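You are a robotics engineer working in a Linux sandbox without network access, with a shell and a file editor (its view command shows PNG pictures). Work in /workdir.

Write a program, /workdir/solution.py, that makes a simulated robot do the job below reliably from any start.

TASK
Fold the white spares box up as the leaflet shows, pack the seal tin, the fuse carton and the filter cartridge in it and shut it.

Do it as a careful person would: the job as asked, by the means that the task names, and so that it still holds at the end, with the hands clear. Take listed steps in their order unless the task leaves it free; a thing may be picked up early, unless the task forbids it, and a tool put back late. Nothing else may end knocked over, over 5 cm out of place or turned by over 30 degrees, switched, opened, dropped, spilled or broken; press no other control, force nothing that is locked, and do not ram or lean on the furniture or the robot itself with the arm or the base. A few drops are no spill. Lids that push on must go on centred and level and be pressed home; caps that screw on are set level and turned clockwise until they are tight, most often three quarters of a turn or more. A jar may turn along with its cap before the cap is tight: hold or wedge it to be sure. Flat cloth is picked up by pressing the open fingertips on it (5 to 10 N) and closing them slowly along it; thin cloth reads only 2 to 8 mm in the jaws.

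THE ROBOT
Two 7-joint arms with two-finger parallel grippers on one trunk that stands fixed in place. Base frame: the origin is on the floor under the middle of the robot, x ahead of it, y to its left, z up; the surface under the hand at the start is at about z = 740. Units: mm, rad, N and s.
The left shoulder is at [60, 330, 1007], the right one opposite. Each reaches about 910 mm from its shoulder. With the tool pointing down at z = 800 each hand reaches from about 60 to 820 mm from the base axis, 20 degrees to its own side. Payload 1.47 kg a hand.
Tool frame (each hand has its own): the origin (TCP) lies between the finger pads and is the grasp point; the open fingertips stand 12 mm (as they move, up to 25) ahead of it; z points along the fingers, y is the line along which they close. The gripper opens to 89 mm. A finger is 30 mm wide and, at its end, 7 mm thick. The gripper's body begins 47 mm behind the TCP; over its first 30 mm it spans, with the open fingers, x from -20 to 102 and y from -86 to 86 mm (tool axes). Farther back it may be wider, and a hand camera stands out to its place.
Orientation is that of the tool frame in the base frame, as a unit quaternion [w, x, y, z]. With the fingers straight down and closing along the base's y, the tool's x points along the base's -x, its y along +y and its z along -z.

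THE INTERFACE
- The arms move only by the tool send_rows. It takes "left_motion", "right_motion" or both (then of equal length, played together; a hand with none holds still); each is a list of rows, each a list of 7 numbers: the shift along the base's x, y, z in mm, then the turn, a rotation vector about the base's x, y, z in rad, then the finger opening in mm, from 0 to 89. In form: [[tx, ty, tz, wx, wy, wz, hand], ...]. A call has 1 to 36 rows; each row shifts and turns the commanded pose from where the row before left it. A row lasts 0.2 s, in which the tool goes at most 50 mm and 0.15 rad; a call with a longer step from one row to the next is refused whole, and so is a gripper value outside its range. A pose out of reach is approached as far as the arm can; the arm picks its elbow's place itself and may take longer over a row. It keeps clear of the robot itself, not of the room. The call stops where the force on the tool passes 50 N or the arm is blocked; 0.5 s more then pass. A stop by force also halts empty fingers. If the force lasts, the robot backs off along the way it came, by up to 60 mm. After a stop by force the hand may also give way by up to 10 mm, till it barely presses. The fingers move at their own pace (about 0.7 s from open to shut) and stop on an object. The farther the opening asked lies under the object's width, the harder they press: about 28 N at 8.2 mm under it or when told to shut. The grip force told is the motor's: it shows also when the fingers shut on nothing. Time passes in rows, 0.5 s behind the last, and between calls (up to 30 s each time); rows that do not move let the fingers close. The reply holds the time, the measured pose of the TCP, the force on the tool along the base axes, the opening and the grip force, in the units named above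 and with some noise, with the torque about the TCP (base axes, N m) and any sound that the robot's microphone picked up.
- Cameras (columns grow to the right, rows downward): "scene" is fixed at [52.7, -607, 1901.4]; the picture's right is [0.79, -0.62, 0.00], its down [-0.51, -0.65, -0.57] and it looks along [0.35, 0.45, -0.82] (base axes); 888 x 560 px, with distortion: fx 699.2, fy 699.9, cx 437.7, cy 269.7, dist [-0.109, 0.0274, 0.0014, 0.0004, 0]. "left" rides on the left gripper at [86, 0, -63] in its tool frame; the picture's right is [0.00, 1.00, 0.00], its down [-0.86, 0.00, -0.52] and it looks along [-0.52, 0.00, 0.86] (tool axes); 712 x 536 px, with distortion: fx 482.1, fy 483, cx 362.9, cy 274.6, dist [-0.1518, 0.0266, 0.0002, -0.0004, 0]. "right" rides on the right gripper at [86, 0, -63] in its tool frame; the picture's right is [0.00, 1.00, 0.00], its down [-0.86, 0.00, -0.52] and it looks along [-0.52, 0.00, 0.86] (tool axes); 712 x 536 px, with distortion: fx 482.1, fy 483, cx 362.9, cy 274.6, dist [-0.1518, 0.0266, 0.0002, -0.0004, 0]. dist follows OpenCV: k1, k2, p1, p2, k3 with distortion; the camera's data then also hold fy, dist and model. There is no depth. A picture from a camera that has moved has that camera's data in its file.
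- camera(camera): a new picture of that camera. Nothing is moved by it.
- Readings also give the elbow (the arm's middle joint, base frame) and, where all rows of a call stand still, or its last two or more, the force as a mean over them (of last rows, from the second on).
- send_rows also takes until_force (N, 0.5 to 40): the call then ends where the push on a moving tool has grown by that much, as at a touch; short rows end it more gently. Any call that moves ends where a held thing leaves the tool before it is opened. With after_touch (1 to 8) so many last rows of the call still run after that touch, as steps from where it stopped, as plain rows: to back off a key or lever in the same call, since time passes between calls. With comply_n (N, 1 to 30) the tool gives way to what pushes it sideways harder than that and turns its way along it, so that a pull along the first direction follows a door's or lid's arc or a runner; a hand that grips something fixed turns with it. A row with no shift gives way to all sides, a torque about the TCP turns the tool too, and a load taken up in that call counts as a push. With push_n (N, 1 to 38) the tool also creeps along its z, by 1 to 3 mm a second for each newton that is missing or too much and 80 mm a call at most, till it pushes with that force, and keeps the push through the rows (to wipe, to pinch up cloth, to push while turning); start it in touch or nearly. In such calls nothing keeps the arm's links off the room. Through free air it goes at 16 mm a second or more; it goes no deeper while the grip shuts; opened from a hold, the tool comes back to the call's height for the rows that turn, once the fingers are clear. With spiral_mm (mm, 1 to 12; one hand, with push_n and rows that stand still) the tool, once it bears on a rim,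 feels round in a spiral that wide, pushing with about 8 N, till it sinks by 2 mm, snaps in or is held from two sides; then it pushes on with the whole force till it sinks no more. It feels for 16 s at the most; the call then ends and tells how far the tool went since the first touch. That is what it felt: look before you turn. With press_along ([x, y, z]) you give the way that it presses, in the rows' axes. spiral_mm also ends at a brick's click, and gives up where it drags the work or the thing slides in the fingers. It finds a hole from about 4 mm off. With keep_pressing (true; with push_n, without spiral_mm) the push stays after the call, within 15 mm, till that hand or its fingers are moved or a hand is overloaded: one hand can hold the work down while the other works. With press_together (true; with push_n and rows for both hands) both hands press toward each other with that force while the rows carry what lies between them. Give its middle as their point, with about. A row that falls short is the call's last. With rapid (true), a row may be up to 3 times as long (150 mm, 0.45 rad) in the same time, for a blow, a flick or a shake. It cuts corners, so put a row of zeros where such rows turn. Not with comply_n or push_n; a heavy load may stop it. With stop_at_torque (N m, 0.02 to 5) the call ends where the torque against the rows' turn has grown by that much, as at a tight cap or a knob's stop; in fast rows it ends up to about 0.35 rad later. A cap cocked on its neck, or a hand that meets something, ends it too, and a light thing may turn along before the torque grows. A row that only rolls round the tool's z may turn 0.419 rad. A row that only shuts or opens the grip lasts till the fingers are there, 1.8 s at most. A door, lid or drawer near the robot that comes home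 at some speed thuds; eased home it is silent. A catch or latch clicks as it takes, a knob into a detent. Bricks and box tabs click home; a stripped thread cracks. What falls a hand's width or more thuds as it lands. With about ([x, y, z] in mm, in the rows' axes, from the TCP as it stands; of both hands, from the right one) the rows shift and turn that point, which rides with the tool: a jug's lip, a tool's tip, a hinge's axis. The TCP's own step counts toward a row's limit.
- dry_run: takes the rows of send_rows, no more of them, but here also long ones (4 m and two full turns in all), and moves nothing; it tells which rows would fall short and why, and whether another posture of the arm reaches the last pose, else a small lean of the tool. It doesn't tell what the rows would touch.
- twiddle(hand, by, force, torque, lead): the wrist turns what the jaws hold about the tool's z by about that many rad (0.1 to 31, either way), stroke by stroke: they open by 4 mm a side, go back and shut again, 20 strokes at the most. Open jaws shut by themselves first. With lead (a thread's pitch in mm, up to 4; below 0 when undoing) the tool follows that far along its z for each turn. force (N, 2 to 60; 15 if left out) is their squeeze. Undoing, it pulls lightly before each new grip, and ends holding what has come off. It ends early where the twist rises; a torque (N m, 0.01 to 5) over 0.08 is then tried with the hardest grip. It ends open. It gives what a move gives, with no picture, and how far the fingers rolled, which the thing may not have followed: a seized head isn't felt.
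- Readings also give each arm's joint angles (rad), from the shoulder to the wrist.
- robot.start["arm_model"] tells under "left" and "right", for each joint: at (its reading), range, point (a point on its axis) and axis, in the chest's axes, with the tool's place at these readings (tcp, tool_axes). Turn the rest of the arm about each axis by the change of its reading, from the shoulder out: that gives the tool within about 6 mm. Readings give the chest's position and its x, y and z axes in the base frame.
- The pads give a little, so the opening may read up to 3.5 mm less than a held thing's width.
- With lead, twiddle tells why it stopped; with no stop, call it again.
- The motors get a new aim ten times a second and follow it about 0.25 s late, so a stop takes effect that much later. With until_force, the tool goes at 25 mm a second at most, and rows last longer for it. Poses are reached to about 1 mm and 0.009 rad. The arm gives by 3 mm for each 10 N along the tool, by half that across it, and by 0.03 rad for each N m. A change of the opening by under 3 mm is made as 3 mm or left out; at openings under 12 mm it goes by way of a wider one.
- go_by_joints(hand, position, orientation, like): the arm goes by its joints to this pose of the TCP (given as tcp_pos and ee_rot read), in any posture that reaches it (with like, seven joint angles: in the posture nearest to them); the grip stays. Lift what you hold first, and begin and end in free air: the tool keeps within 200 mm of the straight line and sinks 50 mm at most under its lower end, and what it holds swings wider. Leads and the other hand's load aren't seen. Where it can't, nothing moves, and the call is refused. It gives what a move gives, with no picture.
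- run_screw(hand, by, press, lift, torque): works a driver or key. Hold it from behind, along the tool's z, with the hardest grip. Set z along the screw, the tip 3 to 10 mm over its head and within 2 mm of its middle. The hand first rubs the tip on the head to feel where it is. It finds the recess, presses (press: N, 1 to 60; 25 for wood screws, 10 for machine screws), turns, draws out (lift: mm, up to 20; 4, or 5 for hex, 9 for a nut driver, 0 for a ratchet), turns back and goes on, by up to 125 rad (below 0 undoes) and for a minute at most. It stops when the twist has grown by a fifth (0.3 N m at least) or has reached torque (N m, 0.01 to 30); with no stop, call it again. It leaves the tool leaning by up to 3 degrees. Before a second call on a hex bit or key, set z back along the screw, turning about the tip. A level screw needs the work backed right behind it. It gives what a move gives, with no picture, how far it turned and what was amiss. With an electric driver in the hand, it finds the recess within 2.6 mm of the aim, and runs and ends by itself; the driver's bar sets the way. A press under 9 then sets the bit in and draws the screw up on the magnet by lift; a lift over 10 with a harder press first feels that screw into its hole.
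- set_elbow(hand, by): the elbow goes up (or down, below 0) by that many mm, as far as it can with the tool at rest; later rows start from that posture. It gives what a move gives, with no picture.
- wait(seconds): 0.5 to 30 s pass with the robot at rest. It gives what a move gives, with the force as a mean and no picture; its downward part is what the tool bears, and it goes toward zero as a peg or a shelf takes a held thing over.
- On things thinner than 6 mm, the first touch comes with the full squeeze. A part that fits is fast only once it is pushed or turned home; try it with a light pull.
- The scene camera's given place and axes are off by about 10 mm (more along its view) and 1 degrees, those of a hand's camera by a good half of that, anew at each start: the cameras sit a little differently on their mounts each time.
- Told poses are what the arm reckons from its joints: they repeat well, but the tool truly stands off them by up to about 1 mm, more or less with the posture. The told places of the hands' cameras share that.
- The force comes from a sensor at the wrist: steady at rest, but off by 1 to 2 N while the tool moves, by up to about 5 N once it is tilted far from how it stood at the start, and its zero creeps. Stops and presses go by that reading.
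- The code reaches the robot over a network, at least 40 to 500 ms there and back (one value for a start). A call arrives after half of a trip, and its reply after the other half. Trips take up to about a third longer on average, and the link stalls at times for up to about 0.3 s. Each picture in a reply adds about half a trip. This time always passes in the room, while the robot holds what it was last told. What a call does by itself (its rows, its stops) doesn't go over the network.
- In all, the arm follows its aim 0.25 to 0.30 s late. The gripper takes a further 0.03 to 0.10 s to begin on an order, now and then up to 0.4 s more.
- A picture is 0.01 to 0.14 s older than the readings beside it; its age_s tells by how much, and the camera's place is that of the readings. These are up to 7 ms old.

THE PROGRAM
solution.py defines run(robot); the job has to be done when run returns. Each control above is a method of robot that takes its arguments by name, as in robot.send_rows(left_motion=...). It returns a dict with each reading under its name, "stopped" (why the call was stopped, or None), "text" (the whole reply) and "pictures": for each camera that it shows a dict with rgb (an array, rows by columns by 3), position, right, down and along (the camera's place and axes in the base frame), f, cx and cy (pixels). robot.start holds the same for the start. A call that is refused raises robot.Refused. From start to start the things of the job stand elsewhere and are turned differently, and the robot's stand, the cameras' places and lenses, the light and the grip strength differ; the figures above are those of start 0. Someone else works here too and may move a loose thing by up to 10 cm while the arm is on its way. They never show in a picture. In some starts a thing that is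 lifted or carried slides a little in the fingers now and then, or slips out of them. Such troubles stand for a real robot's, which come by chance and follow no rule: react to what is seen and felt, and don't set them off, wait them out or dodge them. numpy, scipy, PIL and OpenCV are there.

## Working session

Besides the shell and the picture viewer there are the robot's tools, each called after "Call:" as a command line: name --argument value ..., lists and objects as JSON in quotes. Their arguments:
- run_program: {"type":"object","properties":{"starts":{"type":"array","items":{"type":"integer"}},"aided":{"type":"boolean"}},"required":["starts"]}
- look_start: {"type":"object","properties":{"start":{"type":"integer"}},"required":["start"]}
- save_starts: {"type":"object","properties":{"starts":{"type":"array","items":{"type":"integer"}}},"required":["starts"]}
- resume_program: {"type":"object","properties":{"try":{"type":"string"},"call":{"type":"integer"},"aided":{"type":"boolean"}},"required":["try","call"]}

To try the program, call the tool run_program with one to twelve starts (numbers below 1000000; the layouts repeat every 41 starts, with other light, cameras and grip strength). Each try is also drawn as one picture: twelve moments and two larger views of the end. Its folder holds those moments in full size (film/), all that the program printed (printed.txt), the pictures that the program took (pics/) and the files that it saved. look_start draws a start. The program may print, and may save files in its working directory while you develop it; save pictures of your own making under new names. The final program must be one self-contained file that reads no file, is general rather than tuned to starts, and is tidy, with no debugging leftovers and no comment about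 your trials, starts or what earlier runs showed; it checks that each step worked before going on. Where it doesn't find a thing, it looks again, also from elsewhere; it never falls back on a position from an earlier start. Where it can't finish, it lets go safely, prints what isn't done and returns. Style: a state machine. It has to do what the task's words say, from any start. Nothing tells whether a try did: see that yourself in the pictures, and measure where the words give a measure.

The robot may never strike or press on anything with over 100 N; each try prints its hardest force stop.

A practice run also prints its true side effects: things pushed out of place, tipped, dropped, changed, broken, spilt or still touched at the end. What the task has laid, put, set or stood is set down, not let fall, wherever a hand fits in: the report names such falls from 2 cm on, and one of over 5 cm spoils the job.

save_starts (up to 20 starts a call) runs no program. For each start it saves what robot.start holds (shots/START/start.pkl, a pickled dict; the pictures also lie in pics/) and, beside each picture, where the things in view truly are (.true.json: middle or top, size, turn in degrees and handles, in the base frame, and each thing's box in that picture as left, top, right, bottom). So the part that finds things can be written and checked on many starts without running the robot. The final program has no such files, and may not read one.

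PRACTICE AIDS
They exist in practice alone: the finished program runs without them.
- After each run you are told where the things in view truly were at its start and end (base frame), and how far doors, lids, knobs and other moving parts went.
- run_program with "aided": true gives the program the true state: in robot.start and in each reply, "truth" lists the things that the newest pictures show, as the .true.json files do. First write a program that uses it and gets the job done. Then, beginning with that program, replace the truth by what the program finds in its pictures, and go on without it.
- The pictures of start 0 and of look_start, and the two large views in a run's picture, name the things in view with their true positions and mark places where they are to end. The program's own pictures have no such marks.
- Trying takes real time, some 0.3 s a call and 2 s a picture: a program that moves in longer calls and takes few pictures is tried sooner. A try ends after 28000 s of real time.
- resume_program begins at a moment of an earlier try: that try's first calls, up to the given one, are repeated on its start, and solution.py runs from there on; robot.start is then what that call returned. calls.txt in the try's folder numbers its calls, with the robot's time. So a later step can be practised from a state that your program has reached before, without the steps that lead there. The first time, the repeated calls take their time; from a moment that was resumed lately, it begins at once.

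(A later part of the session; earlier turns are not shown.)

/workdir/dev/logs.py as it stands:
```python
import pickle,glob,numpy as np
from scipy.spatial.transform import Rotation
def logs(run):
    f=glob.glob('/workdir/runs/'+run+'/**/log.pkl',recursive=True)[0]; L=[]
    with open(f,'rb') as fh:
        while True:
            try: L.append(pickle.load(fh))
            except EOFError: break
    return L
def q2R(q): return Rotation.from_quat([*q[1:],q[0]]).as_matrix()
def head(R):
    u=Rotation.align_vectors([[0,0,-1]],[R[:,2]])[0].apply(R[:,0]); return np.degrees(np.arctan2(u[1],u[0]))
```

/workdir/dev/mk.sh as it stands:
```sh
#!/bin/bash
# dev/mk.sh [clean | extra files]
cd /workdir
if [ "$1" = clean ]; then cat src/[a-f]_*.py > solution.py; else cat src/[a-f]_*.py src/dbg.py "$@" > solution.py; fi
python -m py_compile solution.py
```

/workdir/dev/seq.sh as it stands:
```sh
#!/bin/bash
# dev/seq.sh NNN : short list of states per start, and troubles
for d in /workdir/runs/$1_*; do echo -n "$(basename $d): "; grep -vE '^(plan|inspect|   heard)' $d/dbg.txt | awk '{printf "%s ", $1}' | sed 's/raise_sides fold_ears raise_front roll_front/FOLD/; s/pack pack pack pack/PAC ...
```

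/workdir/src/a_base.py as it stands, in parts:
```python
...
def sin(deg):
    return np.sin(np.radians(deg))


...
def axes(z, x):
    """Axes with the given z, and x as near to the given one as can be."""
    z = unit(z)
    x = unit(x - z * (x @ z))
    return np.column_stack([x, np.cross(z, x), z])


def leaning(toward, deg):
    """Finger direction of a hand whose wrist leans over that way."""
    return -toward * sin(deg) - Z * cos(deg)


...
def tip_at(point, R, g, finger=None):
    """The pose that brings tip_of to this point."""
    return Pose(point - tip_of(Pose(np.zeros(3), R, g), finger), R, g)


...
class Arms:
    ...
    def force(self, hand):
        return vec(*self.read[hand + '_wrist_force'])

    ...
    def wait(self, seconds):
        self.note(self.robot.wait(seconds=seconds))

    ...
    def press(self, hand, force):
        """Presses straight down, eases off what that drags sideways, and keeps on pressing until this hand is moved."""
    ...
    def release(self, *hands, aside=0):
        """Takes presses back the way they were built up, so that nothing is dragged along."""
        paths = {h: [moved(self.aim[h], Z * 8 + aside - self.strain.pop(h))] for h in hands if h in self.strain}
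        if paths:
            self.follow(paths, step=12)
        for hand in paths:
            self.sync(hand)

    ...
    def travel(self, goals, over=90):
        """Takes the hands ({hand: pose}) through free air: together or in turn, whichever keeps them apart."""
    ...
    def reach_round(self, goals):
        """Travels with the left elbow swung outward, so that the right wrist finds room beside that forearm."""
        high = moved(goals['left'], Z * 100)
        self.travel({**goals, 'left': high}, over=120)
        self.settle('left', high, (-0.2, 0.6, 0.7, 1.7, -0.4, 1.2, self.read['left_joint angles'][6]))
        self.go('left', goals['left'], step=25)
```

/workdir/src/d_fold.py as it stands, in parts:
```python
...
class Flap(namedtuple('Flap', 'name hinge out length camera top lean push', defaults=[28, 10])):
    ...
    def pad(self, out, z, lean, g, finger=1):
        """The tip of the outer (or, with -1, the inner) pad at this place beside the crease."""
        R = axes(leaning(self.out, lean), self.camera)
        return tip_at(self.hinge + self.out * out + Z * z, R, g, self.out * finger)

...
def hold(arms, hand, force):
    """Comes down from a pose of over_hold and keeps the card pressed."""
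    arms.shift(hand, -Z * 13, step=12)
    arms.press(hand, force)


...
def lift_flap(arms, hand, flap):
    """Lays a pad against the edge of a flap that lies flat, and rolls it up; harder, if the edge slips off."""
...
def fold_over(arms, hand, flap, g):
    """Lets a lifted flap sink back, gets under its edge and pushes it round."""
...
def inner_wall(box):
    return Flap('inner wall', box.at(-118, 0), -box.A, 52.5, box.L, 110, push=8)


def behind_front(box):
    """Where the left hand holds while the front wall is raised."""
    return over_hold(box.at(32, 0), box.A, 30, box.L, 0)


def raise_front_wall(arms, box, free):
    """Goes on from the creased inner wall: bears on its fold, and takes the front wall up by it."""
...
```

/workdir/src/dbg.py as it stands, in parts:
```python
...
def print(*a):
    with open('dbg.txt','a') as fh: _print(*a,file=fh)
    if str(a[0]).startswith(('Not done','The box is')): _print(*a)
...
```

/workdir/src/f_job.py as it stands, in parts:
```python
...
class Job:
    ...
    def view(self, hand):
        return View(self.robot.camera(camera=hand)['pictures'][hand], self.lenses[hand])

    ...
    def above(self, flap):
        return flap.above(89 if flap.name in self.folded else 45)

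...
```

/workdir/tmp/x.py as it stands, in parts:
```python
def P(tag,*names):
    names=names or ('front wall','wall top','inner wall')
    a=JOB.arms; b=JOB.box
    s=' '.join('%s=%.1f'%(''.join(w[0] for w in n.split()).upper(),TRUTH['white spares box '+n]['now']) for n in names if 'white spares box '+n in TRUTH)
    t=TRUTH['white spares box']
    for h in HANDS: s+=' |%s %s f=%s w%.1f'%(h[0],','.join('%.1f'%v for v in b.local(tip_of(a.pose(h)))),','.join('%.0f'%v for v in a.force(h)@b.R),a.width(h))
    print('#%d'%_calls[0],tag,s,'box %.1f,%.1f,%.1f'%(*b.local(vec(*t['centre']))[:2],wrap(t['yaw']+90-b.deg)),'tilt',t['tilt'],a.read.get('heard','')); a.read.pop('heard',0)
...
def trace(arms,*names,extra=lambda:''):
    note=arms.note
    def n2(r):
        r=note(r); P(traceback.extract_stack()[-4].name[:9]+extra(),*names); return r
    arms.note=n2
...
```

```bash
cd /workdir && cat > dev/wt.py <<'E'
import sys,glob; sys.path.insert(0,'/workdir/dev')
from logs import *
rows=[]
for d in sorted(sum([glob.glob('/workdir/runs/%s_*'%n) for n in sys.argv[1:]],[])):
    run=d.split('/')[-1]; T={}; rec={}
    for n,name,kw,r in logs(run):
        for t in r.get('truth',[]): T[t['name']]=t
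        st=r['stack']
        a=tuple(round(T['white spares box '+p]['now']) for p in('front wall','wall top','inner wall')) if all('white spares box '+p in T for p in('front wall','wall top','inner wall')) else None
        if 'raise_front' in st and st[-2:]==['lift_flap','roll_up']: rec['lift']=a
        if 'raise_front' in st and st[-2:]==['fold_flap','fold_over']:
            rec['over']=a; b=T['white spares box']; bx=r['box']; R=Rotation.from_euler('z',bx[2],degrees=True).as_matrix()
            rec['err']=np.round((np.array(b['centre'])-[*bx[:2],741])@R).astype(int)[:2].tolist(); rec['box']=np.round(bx).astype(int).tolist(); rec['f']=np.round(np.array(r['right_wrist_force'])@R).astype(int).tolist()
        if 'raise_front_wall' in st and st[-2:]==['bear_on','shift']: rec['bear']=a
        if st[-1]=='roll_inner_wall': rec['roll']=a
    rows.append((a[1],run,rec))
for w,run,rec in sorted(rows,key=lambda x:x[0]): print(w,run[:3]+run[9:],*['%s=%s'%(k,','.join(map(str,v))) for k,v in rec.items() if v])
E
python dev/wt.py 101 105 107 111
```

```text
0 105883
78 105825 lift=0,20,26 over=42,13,12 err=2,0 box=494,102,-3 f=-3,0,0 bear=2,27,56 roll=91,57,122
80 101339 lift=2,20,26 over=42,13,13 err=3,-2 box=494,40,1 f=-3,0,1 bear=1,24,60 roll=91,54,124
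80 105849 lift=0,19,30 over=44,10,14 err=1,0 box=454,120,0 f=-4,0,0 bear=2,21,63 roll=91,31,133
82 101832 lift=0,18,28 over=12,63,39 err=0,0 box=459,126,-2 f=-4,1,1 bear=0,54,32 roll=90,68,112
82 107878 lift=0,21,24 over=41,17,10 err=1,-2 box=450,140,1 f=-4,1,0 bear=0,58,28 roll=90,70,111
82 111947 lift=0,19,25 over=41,15,12 err=1,-1 box=507,101,-2 f=-3,0,1 bear=1,33,52 roll=91,56,123
83 101827 lift=0,21,23 over=42,14,12 err=1,-1 box=495,140,1 f=-5,1,2 bear=2,32,51 roll=91,56,123
83 105848 lift=0,19,28 over=43,11,14 err=1,1 box=510,128,-1 f=-2,0,0 bear=2,21,63 roll=91,48,127
83 107869 lift=0,21,24 over=43,15,10 err=1,0 box=450,132,-2 f=-4,1,0 bear=0,59,27 roll=90,70,111
84 107505 lift=0,17,27 over=42,11,14 err=1,0 box=447,38,2 f=-4,0,0 bear=2,21,62 roll=91,44,129
84 111951 lift=0,19,27 over=44,12,12 err=0,0 box=453,130,-3 f=-3,1,1 bear=2,22,61 roll=91,53,125
84 111957 lift=0,19,33 over=14,69,34 err=-1,0 box=551,110,7 f=-5,1,1 bear=0,58,28 roll=90,70,110
85 107864 lift=0,21,29 over=44,12,13 err=1,-1 box=508,143,-4 f=-4,0,0 bear=1,22,62 roll=91,39,130
86 101820 lift=0,18,26 over=43,12,13 err=0,0 box=452,150,6 f=-3,1,2 bear=2,24,60 roll=91,53,125
86 101821 lift=0,19,24 over=43,12,13 err=2,0 box=492,123,-1 f=-3,0,0 bear=3,22,61 roll=91,46,128
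86 105846 lift=0,19,29 over=43,11,14 err=2,-1 box=510,71,-2 f=-5,1,0 bear=1,22,62 roll=91,30,133
86 107883 lift=0,22,27 over=44,13,12 err=0,-1 box=454,169,3 f=-3,0,1 bear=1,26,58 roll=91,55,124
86 111952 lift=0,17,32 over=43,9,16 err=2,-2 box=512,68,5 f=-3,1,0 bear=2,18,66 roll=91,33,133
87 101702 lift=0,18,28 over=11,45,62 err=0,-1 box=493,101,-1 f=-5,-1,1 bear=0,35,50 roll=91,58,122
87 101830 lift=0,20,24 over=10,70,28 err=2,0 box=505,126,-3 f=-4,0,1 bear=0,63,23 roll=90,70,110
87 105833 lift=0,20,25 over=41,13,13 err=1,-2 box=448,38,2 f=-3,0,2 bear=2,23,60 roll=91,53,125
87 111945 lift=0,21,25 over=14,75,22 err=0,1 box=454,151,-2 f=-4,0,1 bear=0,68,18 roll=90,70,110
88 101823 lift=0,22,25 over=10,74,26 err=2,-1 box=505,123,-1 f=-3,0,1 bear=0,66,21 roll=90,70,110
88 101826 lift=0,23,22 over=12,77,20 err=1,0 box=504,116,-4 f=-4,0,1 bear=0,70,16 roll=90,70,110
88 111949 lift=0,21,23 over=12,74,23 err=1,-1 box=498,100,-1 f=-4,0,1 bear=0,69,18 roll=90,70,110
89 107867 lift=0,20,24 over=41,17,11 err=1,0 box=502,103,-2 f=-3,0,-1 bear=0,60,25 roll=90,70,110
89 107884 lift=0,19,30 over=12,70,32 err=1,0 box=449,169,0 f=-3,-1,-1 bear=0,61,26 roll=90,70,110
89 111946 lift=0,22,23 over=37,21,11 err=3,-1 box=510,143,-3 f=-4,1,1 bear=0,62,24 roll=90,70,110
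89 111948 lift=0,22,23 over=11,75,22 err=2,0 box=496,101,0 f=-4,0,1 bear=0,69,18 roll=90,70,110
90 105829 lift=0,19,28 over=14,67,27 err=3,-2 box=506,58,3 f=-5,0,1 bear=0,62,24 roll=90,70,110
90 105831 lift=5,20,25 over=10,70,32 err=2,-1 box=495,47,1 f=-4,-1,1 bear=0,62,25 roll=90,70,110
90 107841 lift=0,20,22 over=13,72,21 err=1,0 box=447,101,1 f=-4,-1,1 bear=0,69,17 roll=90,70,110
90 111944 lift=0,22,24 over=13,76,21 err=1,-1 box=499,162,-3 f=-4,1,1 bear=0,70,16 roll=90,70,110
90 111953 lift=0,19,24 over=10,69,29 err=2,1 box=495,129,-1 f=-4,0,1 bear=0,62,24 roll=90,70,110
90 111954 lift=6,26,16 over=10,84,15 err=1,-2 box=497,50,0 f=-4,0,1 bear=0,76,11 roll=90,70,110
90 111955 lift=0,23,24 over=11,80,22 err=0,-1 box=449,90,-2 f=-4,-2,2 bear=0,70,17 roll=90,70,110
91 101822 lift=0,22,24 over=12,76,22 err=0,0 box=454,160,-2 f=-4,0,0 bear=0,69,17 roll=90,70,110
91 105839 lift=0,20,27 over=18,64,26 err=2,-1 box=499,133,-3 f=-6,1,2 bear=0,64,23 roll=90,70,110
91 105845 lift=0,21,24 over=14,71,22 err=2,1 box=506,159,1 f=-4,0,3 bear=0,68,19 roll=90,70,110
91 105847 lift=0,19,24 over=12,70,28 err=1,0 box=498,99,1 f=-5,1,1 bear=0,64,23 roll=90,70,110
91 107875 lift=0,24,21 over=10,77,20 err=3,-2 box=545,109,7 f=-3,0,0 bear=0,71,16 roll=90,70,110
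91 107881 lift=0,20,27 over=10,62,42 err=1,-1 box=498,109,4 f=-5,-1,2 bear=0,52,34 roll=90,70,110
91 107890 lift=0,21,26 over=11,75,24 err=2,1 box=459,140,1 f=-3,1,0 bear=0,67,20 roll=90,70,110
92 101824 lift=0,22,23 over=10,75,21 err=2,-1 box=497,110,-1 f=-4,0,1 bear=0,69,17 roll=90,70,110
92 101828 lift=0,23,22 over=11,78,21 err=0,2 box=451,173,-1 f=-4,0,1 bear=0,72,15 roll=90,70,110
92 105842 lift=0,23,21 over=11,74,20 err=2,1 box=448,168,0 f=-5,0,1 bear=0,71,16 roll=90,71,109
92 107862 lift=0,23,24 over=10,77,22 err=0,2 box=498,152,-3 f=-4,-1,0 bear=0,69,18 roll=90,70,110
```

```bash
cd /workdir && grep -n "^inspect\|^plan\|^raise_front\|^roll" runs/111_start947/dbg.txt | cut -c1-100 | sed -n 1,14p; grep -n "^inspect\|^plan\|^raise_front\|^roll" runs/111_start952/dbg.txt | cut -c1-100| sed -n 1,14p; cat > tmp/e.py <<'E'
@only
def e(self,arms,box):
    arms.reach_round({'right': self.above(inner_wall(box)), 'left': behind_front(box)})
    hold(arms, 'left', 28)
    flap=inner_wall(box)
    lift_flap(arms,'right',flap); P('lift')
    go=arms.go
    def one(hand,*path,**k):
        for p in path:
            go(hand,p,**k); P('wp')
    arms.go=one
    fold_over(arms,'right',flap,45)
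E

```

```text
2:plan #13 t32  
4:inspect_tray #31 t62 err 1,1,-0.1 
5:plan #31 t62  
7:inspect_tray #50 t89 err 1,0,-0.1 
8:plan #50 t89  
10:inspect_tray #90 t162 err 1,0,0.0 
11:plan #90 t162  
13:inspect_tray #130 t245 err 2,1,-0.0 @505,100,-2
14:plan #130 t245  
15:raise_front #154 t291  FW=40 IW=25 LS=76 RS=75 WT=16 @508,100,-2
16:inspect_tray #160 t300 err 2,1,-0.3 FW=39 WT=15 @505,101,-2
17:plan #160 t300  
19:roll_front #183 t348  FW=90 IW=95 LFE=90 LS=89 RFE=90 RS=89 WT=84 @503,99,-2
20:inspect_tray #188 t358 err 3,1,0.2 
2:plan #15 t34  
4:inspect_tray #34 t66 err 0,1,-0.0 
5:plan #34 t66  
7:inspect_tray #51 t90 err 1,1,0.4 
8:plan #51 t90  
10:inspect_tray #92 t163 err 1,1,-0.4 @510,67,5
11:plan #92 t163  
13:inspect_tray #133 t242 err 2,1,-0.4 @510,67,5
14:plan #133 t242  
15:raise_front #158 t288  FW=40 IW=32 LS=76 RS=75 WT=7 @514,66,4
16:inspect_tray #164 t297 err 1,1,0.3 @512,67,4
17:plan #164 t297  
19:inspect_tray #176 t315 err 1,1,0.4 
20:plan #176 t315  
```

```bash
cd /workdir && X="tmp/x.py tmp/e.py" python dev/res.py 111_start952 133 raise_front && echo ok
```

```text
ok
```

Call:
resume_program --try "111_start952" --call 133 --aided true

```text
start 952: the program ran to its end; ended at 279 s after 27 calls; force stops 0; side effects: spares box is still touched; spares box roll is still touched; spares box inner is still touched; picture: runs/112_start952/film.png
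truly, at the start (base frame, mm): white spares box middle [577.0, -41.0, 741.0], turned -44.0 degrees; seal tin middle [455.0, -256.0, 750.0], turned -28.0 degrees; white spares box inside top [578.0, -40.0, 743.0], turned -44.0 degrees; fuse carton middle [724.0, -211.0, 750.0], turned -118.0 degrees; filter cartridge middle [690.0, -294.0, 750.0], turned 34.0 degrees; white spares box left side middle [500.0, 34.0, 741.0], turned to -0.0 degrees (shut 90.0, open 0.0); white spares box left front ear middle [436.0, -32.0, 741.0], turned to -0.0 degrees (shut 90.0, open 0.0); white spares box left back ear middle [565.0, 99.0, 741.0], turned to 0.0 degrees (shut 90.0, open 0.0); white spares box right front ear middle [589.0, -182.0, 741.0], turned to -0.0 degrees (shut 90.0, open 0.0); white spares box inner wall middle [472.0, -148.0, 741.0], turned to -0.0 degrees (shut 90.0, open 0.0); white spares box front wall middle [512.0, -107.0, 741.0], turned to -0.0 degrees (shut 90.0, open 0.0); white spares box back wall middle [642.0, 25.0, 741.0], turned to -0.0 degrees (shut 90.0, open 0.0); white spares box wall top middle [492.0, -128.0, 741.0], turned to -0.0 degrees (shut 90.0, open 0.0); white spares box left lid wing middle [636.0, 156.0, 741.0], turned to 0.0 degrees (shut 90.0, open 0.0); worn seal middle [522.0, 288.0, 745.0], turned 90.0 degrees; white spares box right side middle [653.0, -116.0, 741.0], turned to -0.0 degrees (shut 90.0, open 0.0)
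truly, at the end (base frame, mm): white spares box middle [512.0, 67.0, 741.0], turned -85.0 degrees; seal tin middle [455.0, -256.0, 750.0], turned -28.0 degrees; white spares box inside top [514.0, 67.0, 743.0], turned -85.0 degrees; fuse carton middle [724.0, -211.0, 750.0], turned -118.0 degrees; filter cartridge middle [690.0, -294.0, 750.0], turned 34.0 degrees; white spares box inner wall middle [397.0, 57.0, 806.0], turned to 12.2 degrees (shut 90.0, open 0.0); white spares box wall top middle [407.0, 58.0, 780.0], turned to 12.6 degrees (shut 90.0, open 0.0); white spares box front wall middle [428.0, 60.0, 759.0], turned to 43.9 degrees (shut 90.0, open 0.0); white spares box back wall middle [604.0, 74.0, 741.0], turned to 0.2 degrees (shut 90.0, open 0.0); white spares box left back ear middle [574.0, 131.0, 772.0], turned to 83.6 degrees (shut 90.0, open 0.0); white spares box right back ear middle [583.0, 12.0, 773.0], turned to 83.8 degrees (shut 90.0, open 0.0); white spares box left front ear middle [440.0, 120.0, 773.0], turned to 81.6 degrees (shut 90.0, open 0.0); white spares box right front ear middle [449.0, 2.0, 773.0], turned to 80.2 degrees (shut 90.0, open 0.0); white spares box left side middle [505.0, 153.0, 766.0], turned to 77.3 degrees (shut 90.0, open 0.0); white spares box right side middle [519.0, -21.0, 766.0], turned to 76.9 degrees (shut 90.0, open 0.0); white spares box lid middle [691.0, 81.0, 742.0], turned to -0.1 degrees (shut 90.0, open 0.0)
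truly, parts that move: white spares box left side turns from 90 (shut) to 0 (open) degrees: -0 at the start, -0.1 to 146.1 on the way, 77.3 at the end; white spares box left front ear turns from 90 (shut) to 0 (open) degrees: -0 at the start, -24.6 to 155.9 on the way, 81.6 at the end; white spares box left back ear turns from 90 (shut) to 0 (open) degrees: 0 at the start, -24.6 to 163.6 on the way, 83.6 at the end; white spares box right front ear turns from 90 (shut) to 0 (open) degrees: -0 at the start, -22.2 to 154.6 on the way, 80.2 at the end; white spares box inner wall turns from 90 (shut) to 0 (open) degrees: -0 at the start, -0 to 28.4 on the way, 12.2 at the end; white spares box front wall turns from 90 (shut) to 0 (open) degrees: -0 at the start, -0.1 to 43.9 on the way, 43.9 at the end; white spares box back wall turns from 90 (shut) to 0 (open) degrees: -0 at the start, -0 to 0.2 on the way, 0.2 at the end; white spares box wall top turns from 90 (shut) to 0 (open) degrees: -0 at the start, -0 to 25.8 on the way, 12.6 at the end
```

```bash
cd /workdir && sed 's/|l [^|]*//' runs/112_start952/dbg.txt | cut -c1-120
```

```text
#13 lift FW=-0.1 WT=22.4 IW=28.4 |r -133.0,0.5,46.0 f=-9,-3,5 w45.9 box -0.0,-1.9,0.4 tilt 0 
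#14 wp FW=0.0 WT=6.0 IW=9.3 |r -138.8,0.9,52.3 f=0,0,-0 w44.5 box -0.0,-1.9,0.4 tilt 0 
#15 wp FW=0.0 WT=6.0 IW=9.3 |r -155.8,0.1,33.8 f=0,0,-0 w44.5 box -0.0,-1.9,0.4 tilt 0 
#16 wp FW=0.0 WT=6.0 IW=9.3 |r -153.2,0.9,6.9 f=-0,0,-0 w44.5 box -0.0,-1.9,0.4 tilt 0 
#17 wp FW=-0.1 WT=6.1 IW=9.3 |r -147.6,0.5,7.5 f=-5,-0,1 w45.2 box -0.0,-1.9,0.4 tilt 0 
#18 wp FW=-0.1 WT=7.7 IW=11.5 |r -146.2,0.3,10.7 f=-6,-0,1 w45.6 box -0.0,-1.9,0.4 tilt 0 
#19 wp FW=-0.0 WT=12.5 IW=16.9 |r -142.8,0.8,19.1 f=-7,-0,2 w45.6 box -0.0,-1.9,0.4 tilt 0 
#20 wp FW=0.1 WT=17.7 IW=22.9 |r -136.9,1.0,26.4 f=-6,-0,2 w45.6 box -0.0,-1.9,0.4 tilt 0 
#21 wp FW=6.3 WT=19.3 IW=24.1 |r -129.7,1.3,33.2 f=-5,-0,1 w45.2 box -0.0,-1.9,0.4 tilt 0 
#22 wp FW=11.5 WT=21.2 IW=25.8 |r -121.4,0.5,39.0 f=-4,0,1 w45.2 box 0.1,-1.0,0.4 tilt 0 
#23 wp FW=14.5 WT=24.5 IW=27.7 |r -113.2,0.6,43.4 f=-4,-0,0 w45.2 box 0.1,-1.0,0.4 tilt 0 
#24 wp FW=18.9 WT=25.8 IW=27.6 |r -104.9,0.4,45.9 f=-3,-0,0 w44.9 box 0.1,-1.0,0.4 tilt 0 
#25 wp FW=26.4 WT=23.0 IW=22.4 |r -100.4,1.3,48.3 f=-5,0,1 w45.2 box 0.1,-1.0,0.4 tilt 0 
#26 wp FW=36.0 WT=17.2 IW=16.7 |r -96.6,1.0,47.2 f=-4,-0,0 w38.1 box 0.1,-1.0,0.4 tilt 0 
#27 wp FW=43.9 WT=12.6 IW=12.2 |r -93.6,0.9,45.4 f=-4,0,0 w29.6 box 0.1,-1.0,0.4 tilt 0 
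```

```bash
cd /workdir && cat > tmp/e.py <<'E'
@only
def e(self,arms,box):
    arms.reach_round({'right': self.above(inner_wall(box)), 'left': behind_front(box)})
    hold(arms, 'left', 28)
    flap=inner_wall(box)._replace(lean=1)
    free=arms.force('right')
    lift_flap(arms,'right',flap); P('lift')
    go=arms.go
    def one(hand,*path,**k):
        for p in path:
            go(hand,p,**k); P('wp')
    arms.go=one
    fold_over(arms,'right',flap,45)
    arms.go=go
    trace(arms)
    raise_front_wall(arms,box,free)
E
X="tmp/x.py tmp/e.py" python dev/res.py 111_start952 133 raise_front && echo ok
```

```text
ok
```

Call:
resume_program --try "111_start952" --call 133 --aided true

```text
start 952: the program ran to its end; ended at 294 s after 33 calls; force stops 0; side effects: spares box is still touched; picture: runs/113_start952/film.png
truly, at the start (base frame, mm): white spares box middle [577.0, -41.0, 741.0], turned -44.0 degrees; seal tin middle [455.0, -256.0, 750.0], turned -28.0 degrees; white spares box inside top [578.0, -40.0, 743.0], turned -44.0 degrees; fuse carton middle [724.0, -211.0, 750.0], turned -118.0 degrees; filter cartridge middle [690.0, -294.0, 750.0], turned 34.0 degrees; white spares box left side middle [500.0, 34.0, 741.0], turned to -0.0 degrees (shut 90.0, open 0.0); white spares box left front ear middle [436.0, -32.0, 741.0], turned to -0.0 degrees (shut 90.0, open 0.0); white spares box left back ear middle [565.0, 99.0, 741.0], turned to 0.0 degrees (shut 90.0, open 0.0); white spares box right front ear middle [589.0, -182.0, 741.0], turned to -0.0 degrees (shut 90.0, open 0.0); white spares box inner wall middle [472.0, -148.0, 741.0], turned to -0.0 degrees (shut 90.0, open 0.0); white spares box front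 wall middle [512.0, -107.0, 741.0], turned to -0.0 degrees (shut 90.0, open 0.0); white spares box back wall middle [642.0, 25.0, 741.0], turned to -0.0 degrees (shut 90.0, open 0.0); white spares box wall top middle [492.0, -128.0, 741.0], turned to -0.0 degrees (shut 90.0, open 0.0); white spares box left lid wing middle [636.0, 156.0, 741.0], turned to 0.0 degrees (shut 90.0, open 0.0); worn seal middle [522.0, 288.0, 745.0], turned 90.0 degrees; white spares box right side middle [653.0, -116.0, 741.0], turned to -0.0 degrees (shut 90.0, open 0.0)
truly, at the end (base frame, mm): white spares box middle [512.0, 67.0, 741.0], turned -85.0 degrees; seal tin middle [455.0, -256.0, 750.0], turned -28.0 degrees; white spares box inside top [514.0, 67.0, 743.0], turned -85.0 degrees; fuse carton middle [724.0, -211.0, 750.0], turned -118.0 degrees; filter cartridge middle [690.0, -294.0, 750.0], turned 34.0 degrees; white spares box back wall middle [604.0, 74.0, 741.0], turned to 0.2 degrees (shut 90.0, open 0.0); white spares box left back ear middle [574.0, 132.0, 773.0], turned to 83.6 degrees (shut 90.0, open 0.0); white spares box right back ear middle [583.0, 11.0, 773.0], turned to 83.8 degrees (shut 90.0, open 0.0); white spares box inner wall middle [405.0, 58.0, 806.0], turned to 44.2 degrees (shut 90.0, open 0.0); white spares box wall top middle [406.0, 58.0, 778.0], turned to 7.3 degrees (shut 90.0, open 0.0); white spares box left side middle [505.0, 154.0, 766.0], turned to 75.9 degrees (shut 90.0, open 0.0); white spares box right side middle [519.0, -21.0, 766.0], turned to 74.9 degrees (shut 90.0, open 0.0); white spares box front wall middle [427.0, 60.0, 759.0], turned to 41.9 degrees (shut 90.0, open 0.0); white spares box left front ear middle [440.0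, 121.0, 773.0], turned to 81.8 degrees (shut 90.0, open 0.0); white spares box right front ear middle [449.0, 1.0, 774.0], turned to 80.3 degrees (shut 90.0, open 0.0); white spares box lid middle [691.0, 81.0, 742.0], turned to -0.1 degrees (shut 90.0, open 0.0)
truly, parts that move: white spares box left side turns from 90 (shut) to 0 (open) degrees: -0 at the start, -0 to 77.4 on the way, 75.9 at the end; white spares box left front ear turns from 90 (shut) to 0 (open) degrees: -0 at the start, -0 to 89.2 on the way, 81.8 at the end; white spares box left back ear turns from 90 (shut) to 0 (open) degrees: 0 at the start, 0 to 83.6 on the way, 83.6 at the end; white spares box right front ear turns from 90 (shut) to 0 (open) degrees: -0 at the start, -0 to 89.9 on the way, 80.3 at the end; white spares box inner wall turns from 90 (shut) to 0 (open) degrees: -0 at the start, -0 to 91.5 on the way, 44.2 at the end; white spares box front wall turns from 90 (shut) to 0 (open) degrees: -0 at the start, -0.1 to 88.7 on the way, 41.9 at the end; white spares box back wall turns from 90 (shut) to 0 (open) degrees: -0 at the start, -0 to 0.2 on the way, 0.2 at the end; white spares box wall top turns from 90 (shut) to 0 (open) degrees: -0 at the start, -0 to 18.5 on the way, 7.3 at the end
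```

```bash
cd /workdir && sed 's/|l [^|]*//' runs/113_start952/dbg.txt | cut -c1-100
```

```text
#12 lift FW=-0.1 WT=18.3 IW=32.5 |r -133.5,0.8,45.3 f=-9,-2,5 w45.9 box 0.1,-1.0,0.4 tilt 0 
#13 wp FW=0.2 WT=3.8 IW=11.2 |r -139.2,-0.3,53.2 f=-0,0,-0 w44.5 box 0.1,-1.0,0.4 tilt 0 
#14 wp FW=0.2 WT=3.8 IW=11.2 |r -155.4,-0.7,34.3 f=0,0,-0 w44.5 box 0.1,-1.0,0.4 tilt 0 
#15 wp FW=0.2 WT=3.8 IW=11.2 |r -153.5,-0.0,8.2 f=-0,0,-0 w44.5 box 0.1,-1.0,0.4 tilt 0 
#16 wp FW=-0.0 WT=4.3 IW=11.3 |r -149.1,0.1,3.9 f=-4,0,1 w45.2 box 0.1,-1.0,0.4 tilt 0 
#17 wp FW=-0.1 WT=6.1 IW=14.3 |r -147.7,-0.0,8.0 f=-5,-1,1 w45.6 box 0.1,-1.0,0.4 tilt 0 
#18 wp FW=-0.0 WT=9.7 IW=19.7 |r -144.7,0.1,15.4 f=-5,-1,1 w45.6 box 0.1,-1.0,0.4 tilt 0 
#19 wp FW=-0.0 WT=13.2 IW=25.6 |r -140.1,0.0,22.6 f=-7,-1,2 w45.6 box 0.1,-1.0,0.4 tilt 0 
#20 wp FW=-0.0 WT=17.4 IW=32.8 |r -133.5,0.3,29.5 f=-6,-2,3 w45.6 box 0.1,-1.0,0.4 tilt 0 
#21 wp FW=0.3 WT=18.5 IW=43.3 |r -125.3,0.9,34.5 f=-5,-0,2 w45.6 box 0.1,-1.0,0.4 tilt 0 
#22 wp FW=3.0 WT=18.3 IW=52.2 |r -116.2,1.2,38.8 f=-4,1,1 w45.2 box 0.1,-1.0,0.4 tilt 0 
#23 wp FW=7.6 WT=17.5 IW=60.0 |r -106.0,0.5,40.5 f=-3,1,0 w44.9 box 0.1,-1.0,0.4 tilt 0 
#24 wp FW=8.3 WT=18.2 IW=70.1 |r -98.3,0.3,41.4 f=-4,-1,1 w45.2 box 0.1,-1.0,0.4 tilt 0 
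#25 wp FW=9.8 WT=18.5 IW=81.2 |r -94.8,0.3,41.7 f=-4,0,1 w38.1 box 0.1,-1.0,0.4 tilt 0 
#26 wp FW=10.9 WT=18.5 IW=91.5 |r -92.8,0.4,40.0 f=-4,-0,0 w30.3 box 0.1,-1.0,0.4 tilt 0 
#27 go FW=1.7 WT=10.8 IW=67.3 |r -96.7,0.0,9.0 f=-1,0,0 w64.9 box 0.1,-1.0,0.4 tilt 0 
#28 go FW=0.9 WT=10.5 IW=67.2 |r -96.6,0.2,3.3 f=-3,-2,3 w65.3 box 0.1,-1.0,0.4 tilt 0 
#29 go FW=1.2 WT=11.9 IW=71.9 |r -91.8,0.4,3.1 f=-9,-1,4 w66.6 box 0.1,-1.0,0.4 tilt 0 
#30 go FW=49.5 WT=9.2 IW=44.5 |r -71.2,0.2,49.7 f=-4,0,-1 w65.3 box 0.1,-1.0,0.4 tilt 0 
#31 go FW=20.2 WT=7.5 IW=45.9 |r -98.0,-0.1,10.5 f=-1,-0,0 w64.9 box 0.1,-1.0,0.4 tilt 0 
#32 go FW=88.7 WT=7.3 IW=44.5 |r -37.4,0.2,57.0 f=-3,1,-1 w65.3 box 0.1,-1.0,0.4 tilt 0 
#33 go FW=41.9 WT=7.3 IW=44.2 |r -95.3,0.5,112.9 f=0,0,-0 w64.9 box 0.1,-1.0,0.4 tilt 0 
```

```bash
cd /workdir && python dev/wt.py 102 | head -8; dev/seq.sh 102 | grep -A3 "842\|843" | cut -c1-250; ls runs | grep "^09\|^08" | cut -c1-3 | uniq -c | awk '$1>5'
```

```text
35 102842 lift=0,26,20 over=11,80,17 err=-1,0 box=453,223,-14 f=-5,1,0 bear=0,73,14
81 102834 lift=11,19,14 over=7,19,86 err=4,0 box=549,110,6 f=-4,1,1 bear=1,13,71 roll=91,51,126
83 102839 lift=13,16,13 over=3,16,94 err=3,1 box=503,166,-12 f=-3,2,2 bear=2,10,73 roll=91,56,123
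88 102829 lift=2,27,19 over=14,79,16 err=1,-2 box=506,59,1 f=-4,0,0 bear=0,74,13 roll=90,70,110
88 102840 lift=0,22,25 over=13,78,21 err=0,-1 box=509,98,2 f=-4,-1,2 bear=0,70,17 roll=90,70,110
89 102835 lift=0,21,25 over=12,77,23 err=0,0 box=449,58,-2 f=-4,-1,1 bear=0,68,18 roll=90,70,110
89 102844 lift=0,21,24 over=22,58,22 err=1,-1 box=495,111,-6 f=-6,0,3 bear=0,64,21 roll=90,70,110
90 102837 lift=0,20,24 over=19,68,22 err=1,0 box=450,119,0 f=-5,-1,2 bear=0,67,19 roll=90,70,110
102_start842: survey drag drag raise_sides STOP fold_ears Trouble Trouble drag drag drag make_room fold_ears raise_front roll_front Trouble roll_front Trouble roll_front Trouble roll_front Trouble Giving Not 
   STOP #99 stopped in row 5 (left hand): the force on the tool passed its limit at 50 N (the readings ['fold_ears', 'fold_ear']
Trouble in fold_ears: the arm was stopped stopped in row 5 (left hand): the force on the tool passed its limit at 50 N (the readings are from after th
Trouble in inspect_tray: the box is not where it was left
--
102_start843: survey drag drag STOP FOLD PACK SHUT The 
   STOP #70 stopped in row 4 (right hand): the force on the tool passed its limit at 50 N (the reading ['raise_sides', 'hold', 'press']
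102_start844: survey drag FOLD pack Trouble PACK SHUT The 
Trouble in pack: the seal tin is not between the fingers
      8 086
      8 088
      8 090
     12 091
     10 094
```

```bash
cd /workdir && cat > tmp/e.py <<'E'
@only
def e(self,arms,box):
    arms.reach_round({'right': self.above(inner_wall(box)), 'left': behind_front(box)})
    hold(arms, 'left', 28)
    flap=inner_wall(box)._replace(top=70)
    free=arms.force('right')
    lift_flap(arms,'right',flap); P('lift')
    fold_over(arms,'right',flap,45); P('over')
    arms.go('right', flap.pad(15,37,20,30), flap.pad(14,37,20,10), step=3); P('near')
    arms.go('right', flap.pad(13,37,20,0), rest=3); P('pinch')
    for p in [(8,39,13),(2,41,5),(-3,42,-2),(-6,42,-7)]:
        arms.go('right', flap.pad(*p,0), step=3); P('turn')
    arms.go('right', flap.pad(0,42,0,14), flap.pad(14,42,5,45), step=4); P('open')
    trace(arms)
    raise_front_wall(arms,box,free)
E
X="tmp/x.py tmp/e.py" python dev/res.py 111_start952 133 raise_front && echo ok
```

```text
ok
```

Call:
resume_program --try "111_start952" --call 133 --aided true

```text
start 952: the program ran to its end; ended at 296 s after 30 calls; force stops 0; side effects: spares box is still touched; picture: runs/114_start952/film.png
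truly, at the start (base frame, mm): white spares box middle [577.0, -41.0, 741.0], turned -44.0 degrees; seal tin middle [455.0, -256.0, 750.0], turned -28.0 degrees; white spares box inside top [578.0, -40.0, 743.0], turned -44.0 degrees; fuse carton middle [724.0, -211.0, 750.0], turned -118.0 degrees; filter cartridge middle [690.0, -294.0, 750.0], turned 34.0 degrees; white spares box left side middle [500.0, 34.0, 741.0], turned to -0.0 degrees (shut 90.0, open 0.0); white spares box left front ear middle [436.0, -32.0, 741.0], turned to -0.0 degrees (shut 90.0, open 0.0); white spares box left back ear middle [565.0, 99.0, 741.0], turned to 0.0 degrees (shut 90.0, open 0.0); white spares box right front ear middle [589.0, -182.0, 741.0], turned to -0.0 degrees (shut 90.0, open 0.0); white spares box inner wall middle [472.0, -148.0, 741.0], turned to -0.0 degrees (shut 90.0, open 0.0); white spares box front wall middle [512.0, -107.0, 741.0], turned to -0.0 degrees (shut 90.0, open 0.0); white spares box back wall middle [642.0, 25.0, 741.0], turned to -0.0 degrees (shut 90.0, open 0.0); white spares box wall top middle [492.0, -128.0, 741.0], turned to -0.0 degrees (shut 90.0, open 0.0); white spares box left lid wing middle [636.0, 156.0, 741.0], turned to 0.0 degrees (shut 90.0, open 0.0); worn seal middle [522.0, 288.0, 745.0], turned 90.0 degrees; white spares box right side middle [653.0, -116.0, 741.0], turned to -0.0 degrees (shut 90.0, open 0.0)
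truly, at the end (base frame, mm): white spares box middle [512.0, 67.0, 741.0], turned -86.0 degrees; seal tin middle [455.0, -256.0, 750.0], turned -28.0 degrees; white spares box inside top [514.0, 67.0, 743.0], turned -86.0 degrees; fuse carton middle [724.0, -211.0, 750.0], turned -118.0 degrees; filter cartridge middle [690.0, -294.0, 750.0], turned 34.0 degrees; white spares box back wall middle [604.0, 74.0, 741.0], turned to 0.2 degrees (shut 90.0, open 0.0); white spares box left back ear middle [574.0, 132.0, 773.0], turned to 83.6 degrees (shut 90.0, open 0.0); white spares box inner wall middle [402.0, 58.0, 807.0], turned to 21.0 degrees (shut 90.0, open 0.0); white spares box right back ear middle [583.0, 11.0, 773.0], turned to 83.8 degrees (shut 90.0, open 0.0); white spares box wall top middle [406.0, 59.0, 779.0], turned to 19.4 degrees (shut 90.0, open 0.0); white spares box left side middle [506.0, 154.0, 766.0], turned to 75.9 degrees (shut 90.0, open 0.0); white spares box right side middle [519.0, -21.0, 766.0], turned to 74.9 degrees (shut 90.0, open 0.0); white spares box front wall middle [427.0, 60.0, 759.0], turned to 42.0 degrees (shut 90.0, open 0.0); white spares box left front ear middle [441.0, 121.0, 773.0], turned to 81.8 degrees (shut 90.0, open 0.0); white spares box right front ear middle [449.0, 2.0, 774.0], turned to 80.3 degrees (shut 90.0, open 0.0); white spares box lid middle [691.0, 81.0, 742.0], turned to -0.1 degrees (shut 90.0, open 0.0)
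truly, parts that move: white spares box left side turns from 90 (shut) to 0 (open) degrees: -0 at the start, -0 to 77.4 on the way, 75.9 at the end; white spares box left front ear turns from 90 (shut) to 0 (open) degrees: -0 at the start, -0 to 91.9 on the way, 81.8 at the end; white spares box left back ear turns from 90 (shut) to 0 (open) degrees: 0 at the start, 0 to 83.6 on the way, 83.6 at the end; white spares box right front ear turns from 90 (shut) to 0 (open) degrees: -0 at the start, -0 to 93 on the way, 80.3 at the end; white spares box inner wall turns from 90 (shut) to 0 (open) degrees: -0 at the start, -0 to 43.4 on the way, 21 at the end; white spares box front wall turns from 90 (shut) to 0 (open) degrees: -0 at the start, -0.1 to 89.5 on the way, 42 at the end; white spares box back wall turns from 90 (shut) to 0 (open) degrees: -0 at the start, -0 to 0.2 on the way, 0.2 at the end; white spares box wall top turns from 90 (shut) to 0 (open) degrees: -0 at the start, -0 to 42.2 on the way, 19.4 at the end
```

```bash
cd /workdir && sed 's/|l [^|]*//' runs/114_start952/dbg.txt | cut -c1-100
```

```text
#13 lift FW=-0.1 WT=22.7 IW=28.2 |r -133.0,1.0,46.1 f=-9,-3,6 w45.9 box 0.1,-1.0,-0.6 tilt 0 
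#15 over FW=14.4 WT=25.2 IW=27.9 |r -112.5,0.6,43.9 f=-3,0,-0 w44.9 box 0.1,-1.0,-0.6 tilt 0 
#16 near FW=19.1 WT=22.4 IW=23.8 |r -126.2,0.3,39.6 f=-2,0,-0 w9.9 box 0.1,-1.0,-0.6 tilt 0 
#17 pinch FW=18.0 WT=23.6 IW=27.2 |r -126.8,0.2,38.6 f=4,0,-0 w2.7 box 0.1,-1.0,-0.6 tilt 0 
#18 turn FW=18.2 WT=25.5 IW=32.4 |r -124.6,0.0,39.8 f=0,-0,0 w2.7 box 0.1,-1.0,-0.6 tilt 0 
#19 turn FW=19.5 WT=29.1 IW=36.0 |r -121.0,0.0,41.9 f=-3,-2,1 w2.7 box 0.1,-1.0,-0.6 tilt 0 
#20 turn FW=19.6 WT=35.3 IW=37.3 |r -117.8,0.1,42.4 f=-6,-3,2 w3.1 box 0.1,-1.0,-0.6 tilt 0 
#21 turn FW=19.8 WT=40.5 IW=37.4 |r -115.5,-0.1,42.8 f=-7,-4,3 w3.1 box 0.1,-1.0,-0.6 tilt 0 
#22 open FW=18.4 WT=29.2 IW=27.3 |r -108.8,0.3,44.8 f=-1,1,-1 w44.9 box 0.1,-1.0,-0.6 tilt 0 
#23 go FW=4.8 WT=36.4 IW=35.2 |r -96.2,0.5,10.3 f=-3,0,3 w65.3 box 0.1,-1.0,-0.6 tilt 0 
#24 go FW=-0.1 WT=38.7 IW=39.1 |r -96.1,0.7,4.3 f=-4,0,4 w65.3 box 0.1,-1.0,-0.6 tilt 0 
#25 go FW=-0.1 WT=41.8 IW=43.4 |r -90.4,1.2,3.5 f=-8,-2,5 w66.0 box 0.1,-1.0,-0.6 tilt 0 
#26 go FW=-0.1 WT=42.2 IW=43.4 |r -90.1,1.3,3.5 f=-9,-1,5 w66.3 box 0.1,-1.0,-0.6 tilt 0 
#27 go FW=49.3 WT=22.2 IW=21.2 |r -69.7,0.9,49.1 f=-3,0,-0 w65.3 box 0.1,-1.0,-0.6 tilt 0 
#28 go FW=5.3 WT=30.6 IW=32.9 |r -98.5,0.9,12.2 f=-3,0,3 w65.3 box 0.1,-1.0,-0.6 tilt 0 
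#29 go FW=89.5 WT=19.4 IW=21.1 |r -36.6,0.9,57.6 f=-3,0,-0 w65.3 box 0.1,-1.0,-0.6 tilt 0 
#30 go FW=42.0 WT=19.4 IW=21.0 |r -94.6,0.8,113.0 f=0,0,-0 w64.3 box 0.1,-1.0,-0.6 tilt 0 
```

```bash
cd /workdir && grep "^inspect_tray\|^roll" runs/105_start825/dbg.txt | tail -3 | cut -c1-120; cat > tmp/e.py <<'E'
@only
def e(self,arms,box):
    self.view('left'); P('start')
    for a,l,lean in [(-62,52,40),(-58,52,40),(-55,52,40),(-58,0,0),(-55,0,0)]:
        at=lambda z: tip_at(box.at(a, l, z + 15 * sin(lean)), axes(leaning(box.L, lean), box.L), 0)
        arms.travel({'left':at(62)},over=90)
        arms.press('left',37); arms.wait(1); P('press %d %d'%(a,l))
        arms.release('left'); arms.wait(3); P('free')
E

```

```text
inspect_tray #161 t297 err 1,1,-0.7 FW=40 @494,101,-2
roll_front #181 t338  FW=90 IW=98 LFE=90 LS=89 RFE=90 RS=89 WT=81 @494,100,-3
inspect_tray #186 t351 err 2,1,0.1 
```

```bash
cd /workdir && python dev/log.py 105_start825 170 186 both | cut -c1-150; X="tmp/x.py tmp/e.py" python dev/res.py 105_start825 186 pack && echo ok
```

```text
170 t318 roll_front.roll_inner_wall |l 69,-1,43 f=0,-0,3 w73.3 |r -53,-26,19 f=-1,1,1 w30.7 STOP  | FW=89 IW=117 LBE=88 RBE=84 RS=91 WT=29 @495,101,-2
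171 t319 roll_front.roll_inner_wall |l 69,-1,43 f=0,-0,3 w73.3 |r -53,-25,19 f=-1,-1,1 w30.7   | LBE=89 @495,102,-3
172 t323 roll_front.roll_inner_wall |l 69,-1,43 f=0,-0,3 w73.3 |r -63,-24,10 f=-0,-1,0 w9.1   | FW=91 IW=122 LBE=90 RBE=86 RS=92 WT=57 @496,100,-3
173 t324 roll_front.press_tabs |l 69,-1,92 f=0,-0,-0 w88.8 |r -62,-24,11 f=0,-0,-0 w9.1   | FW=90 IW=121 LBE=86 RBE=84 WT=58 @497,101,-3
174 t328 roll_front.press_tabs |l -61,52,71 f=0,-0,0 w0.0 |r -62,-24,11 f=0,-0,0 w9.1   | IW=120 WT=59 @497,100,-3
175 t330 press_tabs.press |l -61,52,66 f=-9,1,29 w0.0 |r -62,-25,10 f=2,-1,0 w9.1   | WT=60
176 t331 press_tabs.press |l -61,52,66 f=1,-2,24 w0.0 |r -62,-25,10 f=1,-1,-0 w9.1   | IW=119
177 t332 press_tabs.press |l -61,52,65 f=-2,0,27 w0.0 |r -62,-25,10 f=1,-1,-0 w9.1   | WT=61
178 t334 press_tabs.shift |l -61,52,65 f=-2,0,27 w0.0 |r -62,-25,10 f=1,-1,0 w9.1   | 
179 t335 press_tabs.shift |l -60,52,63 f=0,0,26 w0.0 |r -63,-25,11 f=0,-0,0 w17.3  click, click | IW=98 LS=89 RS=89 WT=81
180 t337 roll_front.press_tabs |l -60,52,63 f=1,-0,25 w0.0 |r -63,-25,76 f=0,-0,0 w32.3   | 
181 t338 press_tabs.release |l -62,52,76 f=0,-0,0 w0.0 |r -63,-25,75 f=0,-0,-0 w32.3   | @494,100,-3
182 t343 look.travel |l -85,93,340 f=-0,-0,0 w88.8 |r -75,-96,339 f=0,0,-1 w88.8   | 
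183 t344 look.settle |l -84,93,340 f=0,-0,0 w88.8 |r -76,-96,339 f=0,0,-0 w88.8   | 
184 t351 look.settle |l -84,93,341 f=0,-0,-0 w88.8 |r -76,-96,340 f=-0,0,-0 w88.8   | 
ok
```

Call:
resume_program --try "105_start825" --call 186 --aided true

```text
start 825: the program ran to its end; ended at 408 s after 30 calls; force stops 1, the hardest at 50 N; side effects: none; picture: runs/115_start825/film.png
truly, at the start (base frame, mm): white spares box middle [455.0, 99.0, 741.0], turned -98.0 degrees; seal tin middle [652.0, -258.0, 750.0], turned 94.0 degrees; white spares box inside top [457.0, 99.0, 743.0], turned -98.0 degrees; fuse carton middle [421.0, -93.0, 750.0], turned 115.0 degrees; filter cartridge middle [389.0, -227.0, 750.0], turned 43.0 degrees; white spares box front wall middle [364.0, 111.0, 741.0], turned to -0.0 degrees (shut 90.0, open 0.0); white spares box wall top middle [335.0, 115.0, 741.0], turned to -0.0 degrees (shut 90.0, open 0.0); white spares box inner wall middle [307.0, 119.0, 741.0], turned to -0.0 degrees (shut 90.0, open 0.0); white spares box left front ear middle [378.0, 217.0, 741.0], turned to -0.0 degrees (shut 90.0, open 0.0); white spares box right front ear middle [349.0, 5.0, 741.0], turned to -0.0 degrees (shut 90.0, open 0.0); white spares box left side middle [470.0, 205.0, 741.0], turned to -0.0 degrees (shut 90.0, open 0.0); white spares box right side middle [441.0, -7.0, 741.0], turned to -0.0 degrees (shut 90.0, open 0.0); white spares box back wall middle [547.0, 87.0, 741.0], turned to -0.0 degrees (shut 90.0, open 0.0); white spares box left back ear middle [561.0, 193.0, 741.0], turned to 0.0 degrees (shut 90.0, open 0.0); white spares box right back ear middle [532.0, -19.0, 741.0], turned to 0.0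 degrees (shut 90.0, open 0.0); worn seal middle [472.0, 338.0, 745.0], turned 90.0 degrees
truly, at the end (base frame, mm): white spares box middle [485.0, 103.0, 742.0], turned -92.0 degrees; seal tin middle [652.0, -258.0, 750.0], turned 94.0 degrees; white spares box inside top [487.0, 103.0, 743.0], turned -92.0 degrees; fuse carton middle [421.0, -93.0, 750.0], turned 115.0 degrees; filter cartridge middle [389.0, -227.0, 750.0], turned 43.0 degrees; white spares box wall top middle [422.0, 105.0, 792.0], turned to 92.0 degrees (shut 90.0, open 0.0); white spares box inner wall middle [426.0, 105.0, 767.0], turned to 87.2 degrees (shut 90.0, open 0.0); white spares box front wall middle [419.0, 105.0, 767.0], turned to 89.5 degrees (shut 90.0, open 0.0); white spares box right side middle [483.0, 21.0, 767.0], turned to 89.7 degrees (shut 90.0, open 0.0); white spares box left side middle [488.0, 185.0, 767.0], turned to 89.7 degrees (shut 90.0, open 0.0); white spares box left back ear middle [552.0, 154.0, 767.0], turned to 86.1 degrees (shut 90.0, open 0.0); white spares box right back ear middle [550.0, 48.0, 767.0], turned to 83.7 degrees (shut 90.0, open 0.0); white spares box back wall middle [578.0, 100.0, 742.0], turned to -0.2 degrees (shut 90.0, open 0.0); white spares box lid middle [665.0, 98.0, 741.0], turned to 0.1 degrees (shut 90.0, open 0.0); worn seal middle [472.0, 338.0, 745.0], turned 90.0 degrees; white spares box right lid wing middle [665.0, 2.0, 742.0], turned to 0.0 degrees (shut 90.0, open 0.0)
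truly, parts that move: white spares box front wall turns from 90 (shut) to 0 (open) degrees: -0 at the start, -0.1 to 90.6 on the way, 89.5 at the end; white spares box wall top turns from 90 (shut) to 0 (open) degrees: -0 at the start, -0 to 93.7 on the way, 92 at the end; white spares box inner wall turns from 90 (shut) to 0 (open) degrees: -0 at the start, -0 to 122.5 on the way, 87.2 at the end; white spares box left front ear turns from 90 (shut) to 0 (open) degrees: -0 at the start, -23.4 to 154.5 on the way, 89.6 at the end; white spares box right front ear turns from 90 (shut) to 0 (open) degrees: -0 at the start, -23.5 to 154 on the way, 89.6 at the end; white spares box left side turns from 90 (shut) to 0 (open) degrees: -0 at the start, -0 to 145.5 on the way, 89.7 at the end; white spares box right side turns from 90 (shut) to 0 (open) degrees: -0 at the start, -0 to 145.7 on the way, 89.7 at the end; white spares box back wall turns from 90 (shut) to 0 (open) degrees: -0 at the start, -0.6 to 0.2 on the way, -0.2 at the end
```

```bash
cd /workdir && sed 's/|r [^|]*box/box/' runs/115_start825/dbg.txt | cut -c1-120
```

```text
#1 start FW=89.5 WT=80.6 IW=98.5 |l -85.4,93.2,340.8 f=0,-0,0 w88.8 box -1.6,-0.7,-0.1 tilt 0 
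#6 press -62 52 FW=90.5 WT=93.0 IW=87.5 |l -60.9,52.6,62.2 f=-1,-1,38 w0.0 box -0.6,-0.6,-0.1 tilt 0 
#8 free FW=89.4 WT=91.8 IW=87.4 |l -63.1,52.0,74.9 f=0,-0,-0 w0.0 box -2.6,0.3,0.9 tilt 0 
#11 press -58 52 FW=90.6 WT=91.7 IW=87.5 |l -56.6,52.1,50.0 f=-10,1,37 w0.0 box -4.6,0.2,0.9 tilt 0 
#13 free FW=89.4 WT=91.4 IW=87.8 |l -57.9,52.7,65.3 f=0,-0,-0 w0.0 box -4.6,0.2,0.9 tilt 0 
#16 press -55 52 FW=90.6 WT=93.7 IW=86.6 |l -54.3,52.4,49.6 f=-12,2,37 w0.0 box -4.6,0.2,0.9 tilt 0 
#18 free FW=89.4 WT=92.3 IW=86.8 |l -55.3,52.8,65.1 f=0,-0,-0 w0.0 box -4.6,0.2,0.9 tilt 0 
#23 press -58 0 FW=90.2 WT=93.2 IW=87.1 |l -56.4,-1.1,45.8 f=1,-1,35 w0.0 box -5.6,0.1,0.9 tilt 0 
#25 free FW=89.5 WT=92.0 IW=87.2 |l -58.3,-1.1,56.1 f=0,-0,-0 w0.0 box -8.7,2.0,0.9 tilt 0 
#28 press -55 0 FW=89.5 WT=92.0 IW=87.2 |l -54.8,0.8,22.9 f=0,-0,0 w0.0 box -9.7,1.9,0.9 tilt 0 
#30 free FW=89.5 WT=92.0 IW=87.2 |l -54.6,0.8,54.2 f=0,-0,-0 w0.0 box -10.7,1.9,0.9 tilt 0 
```

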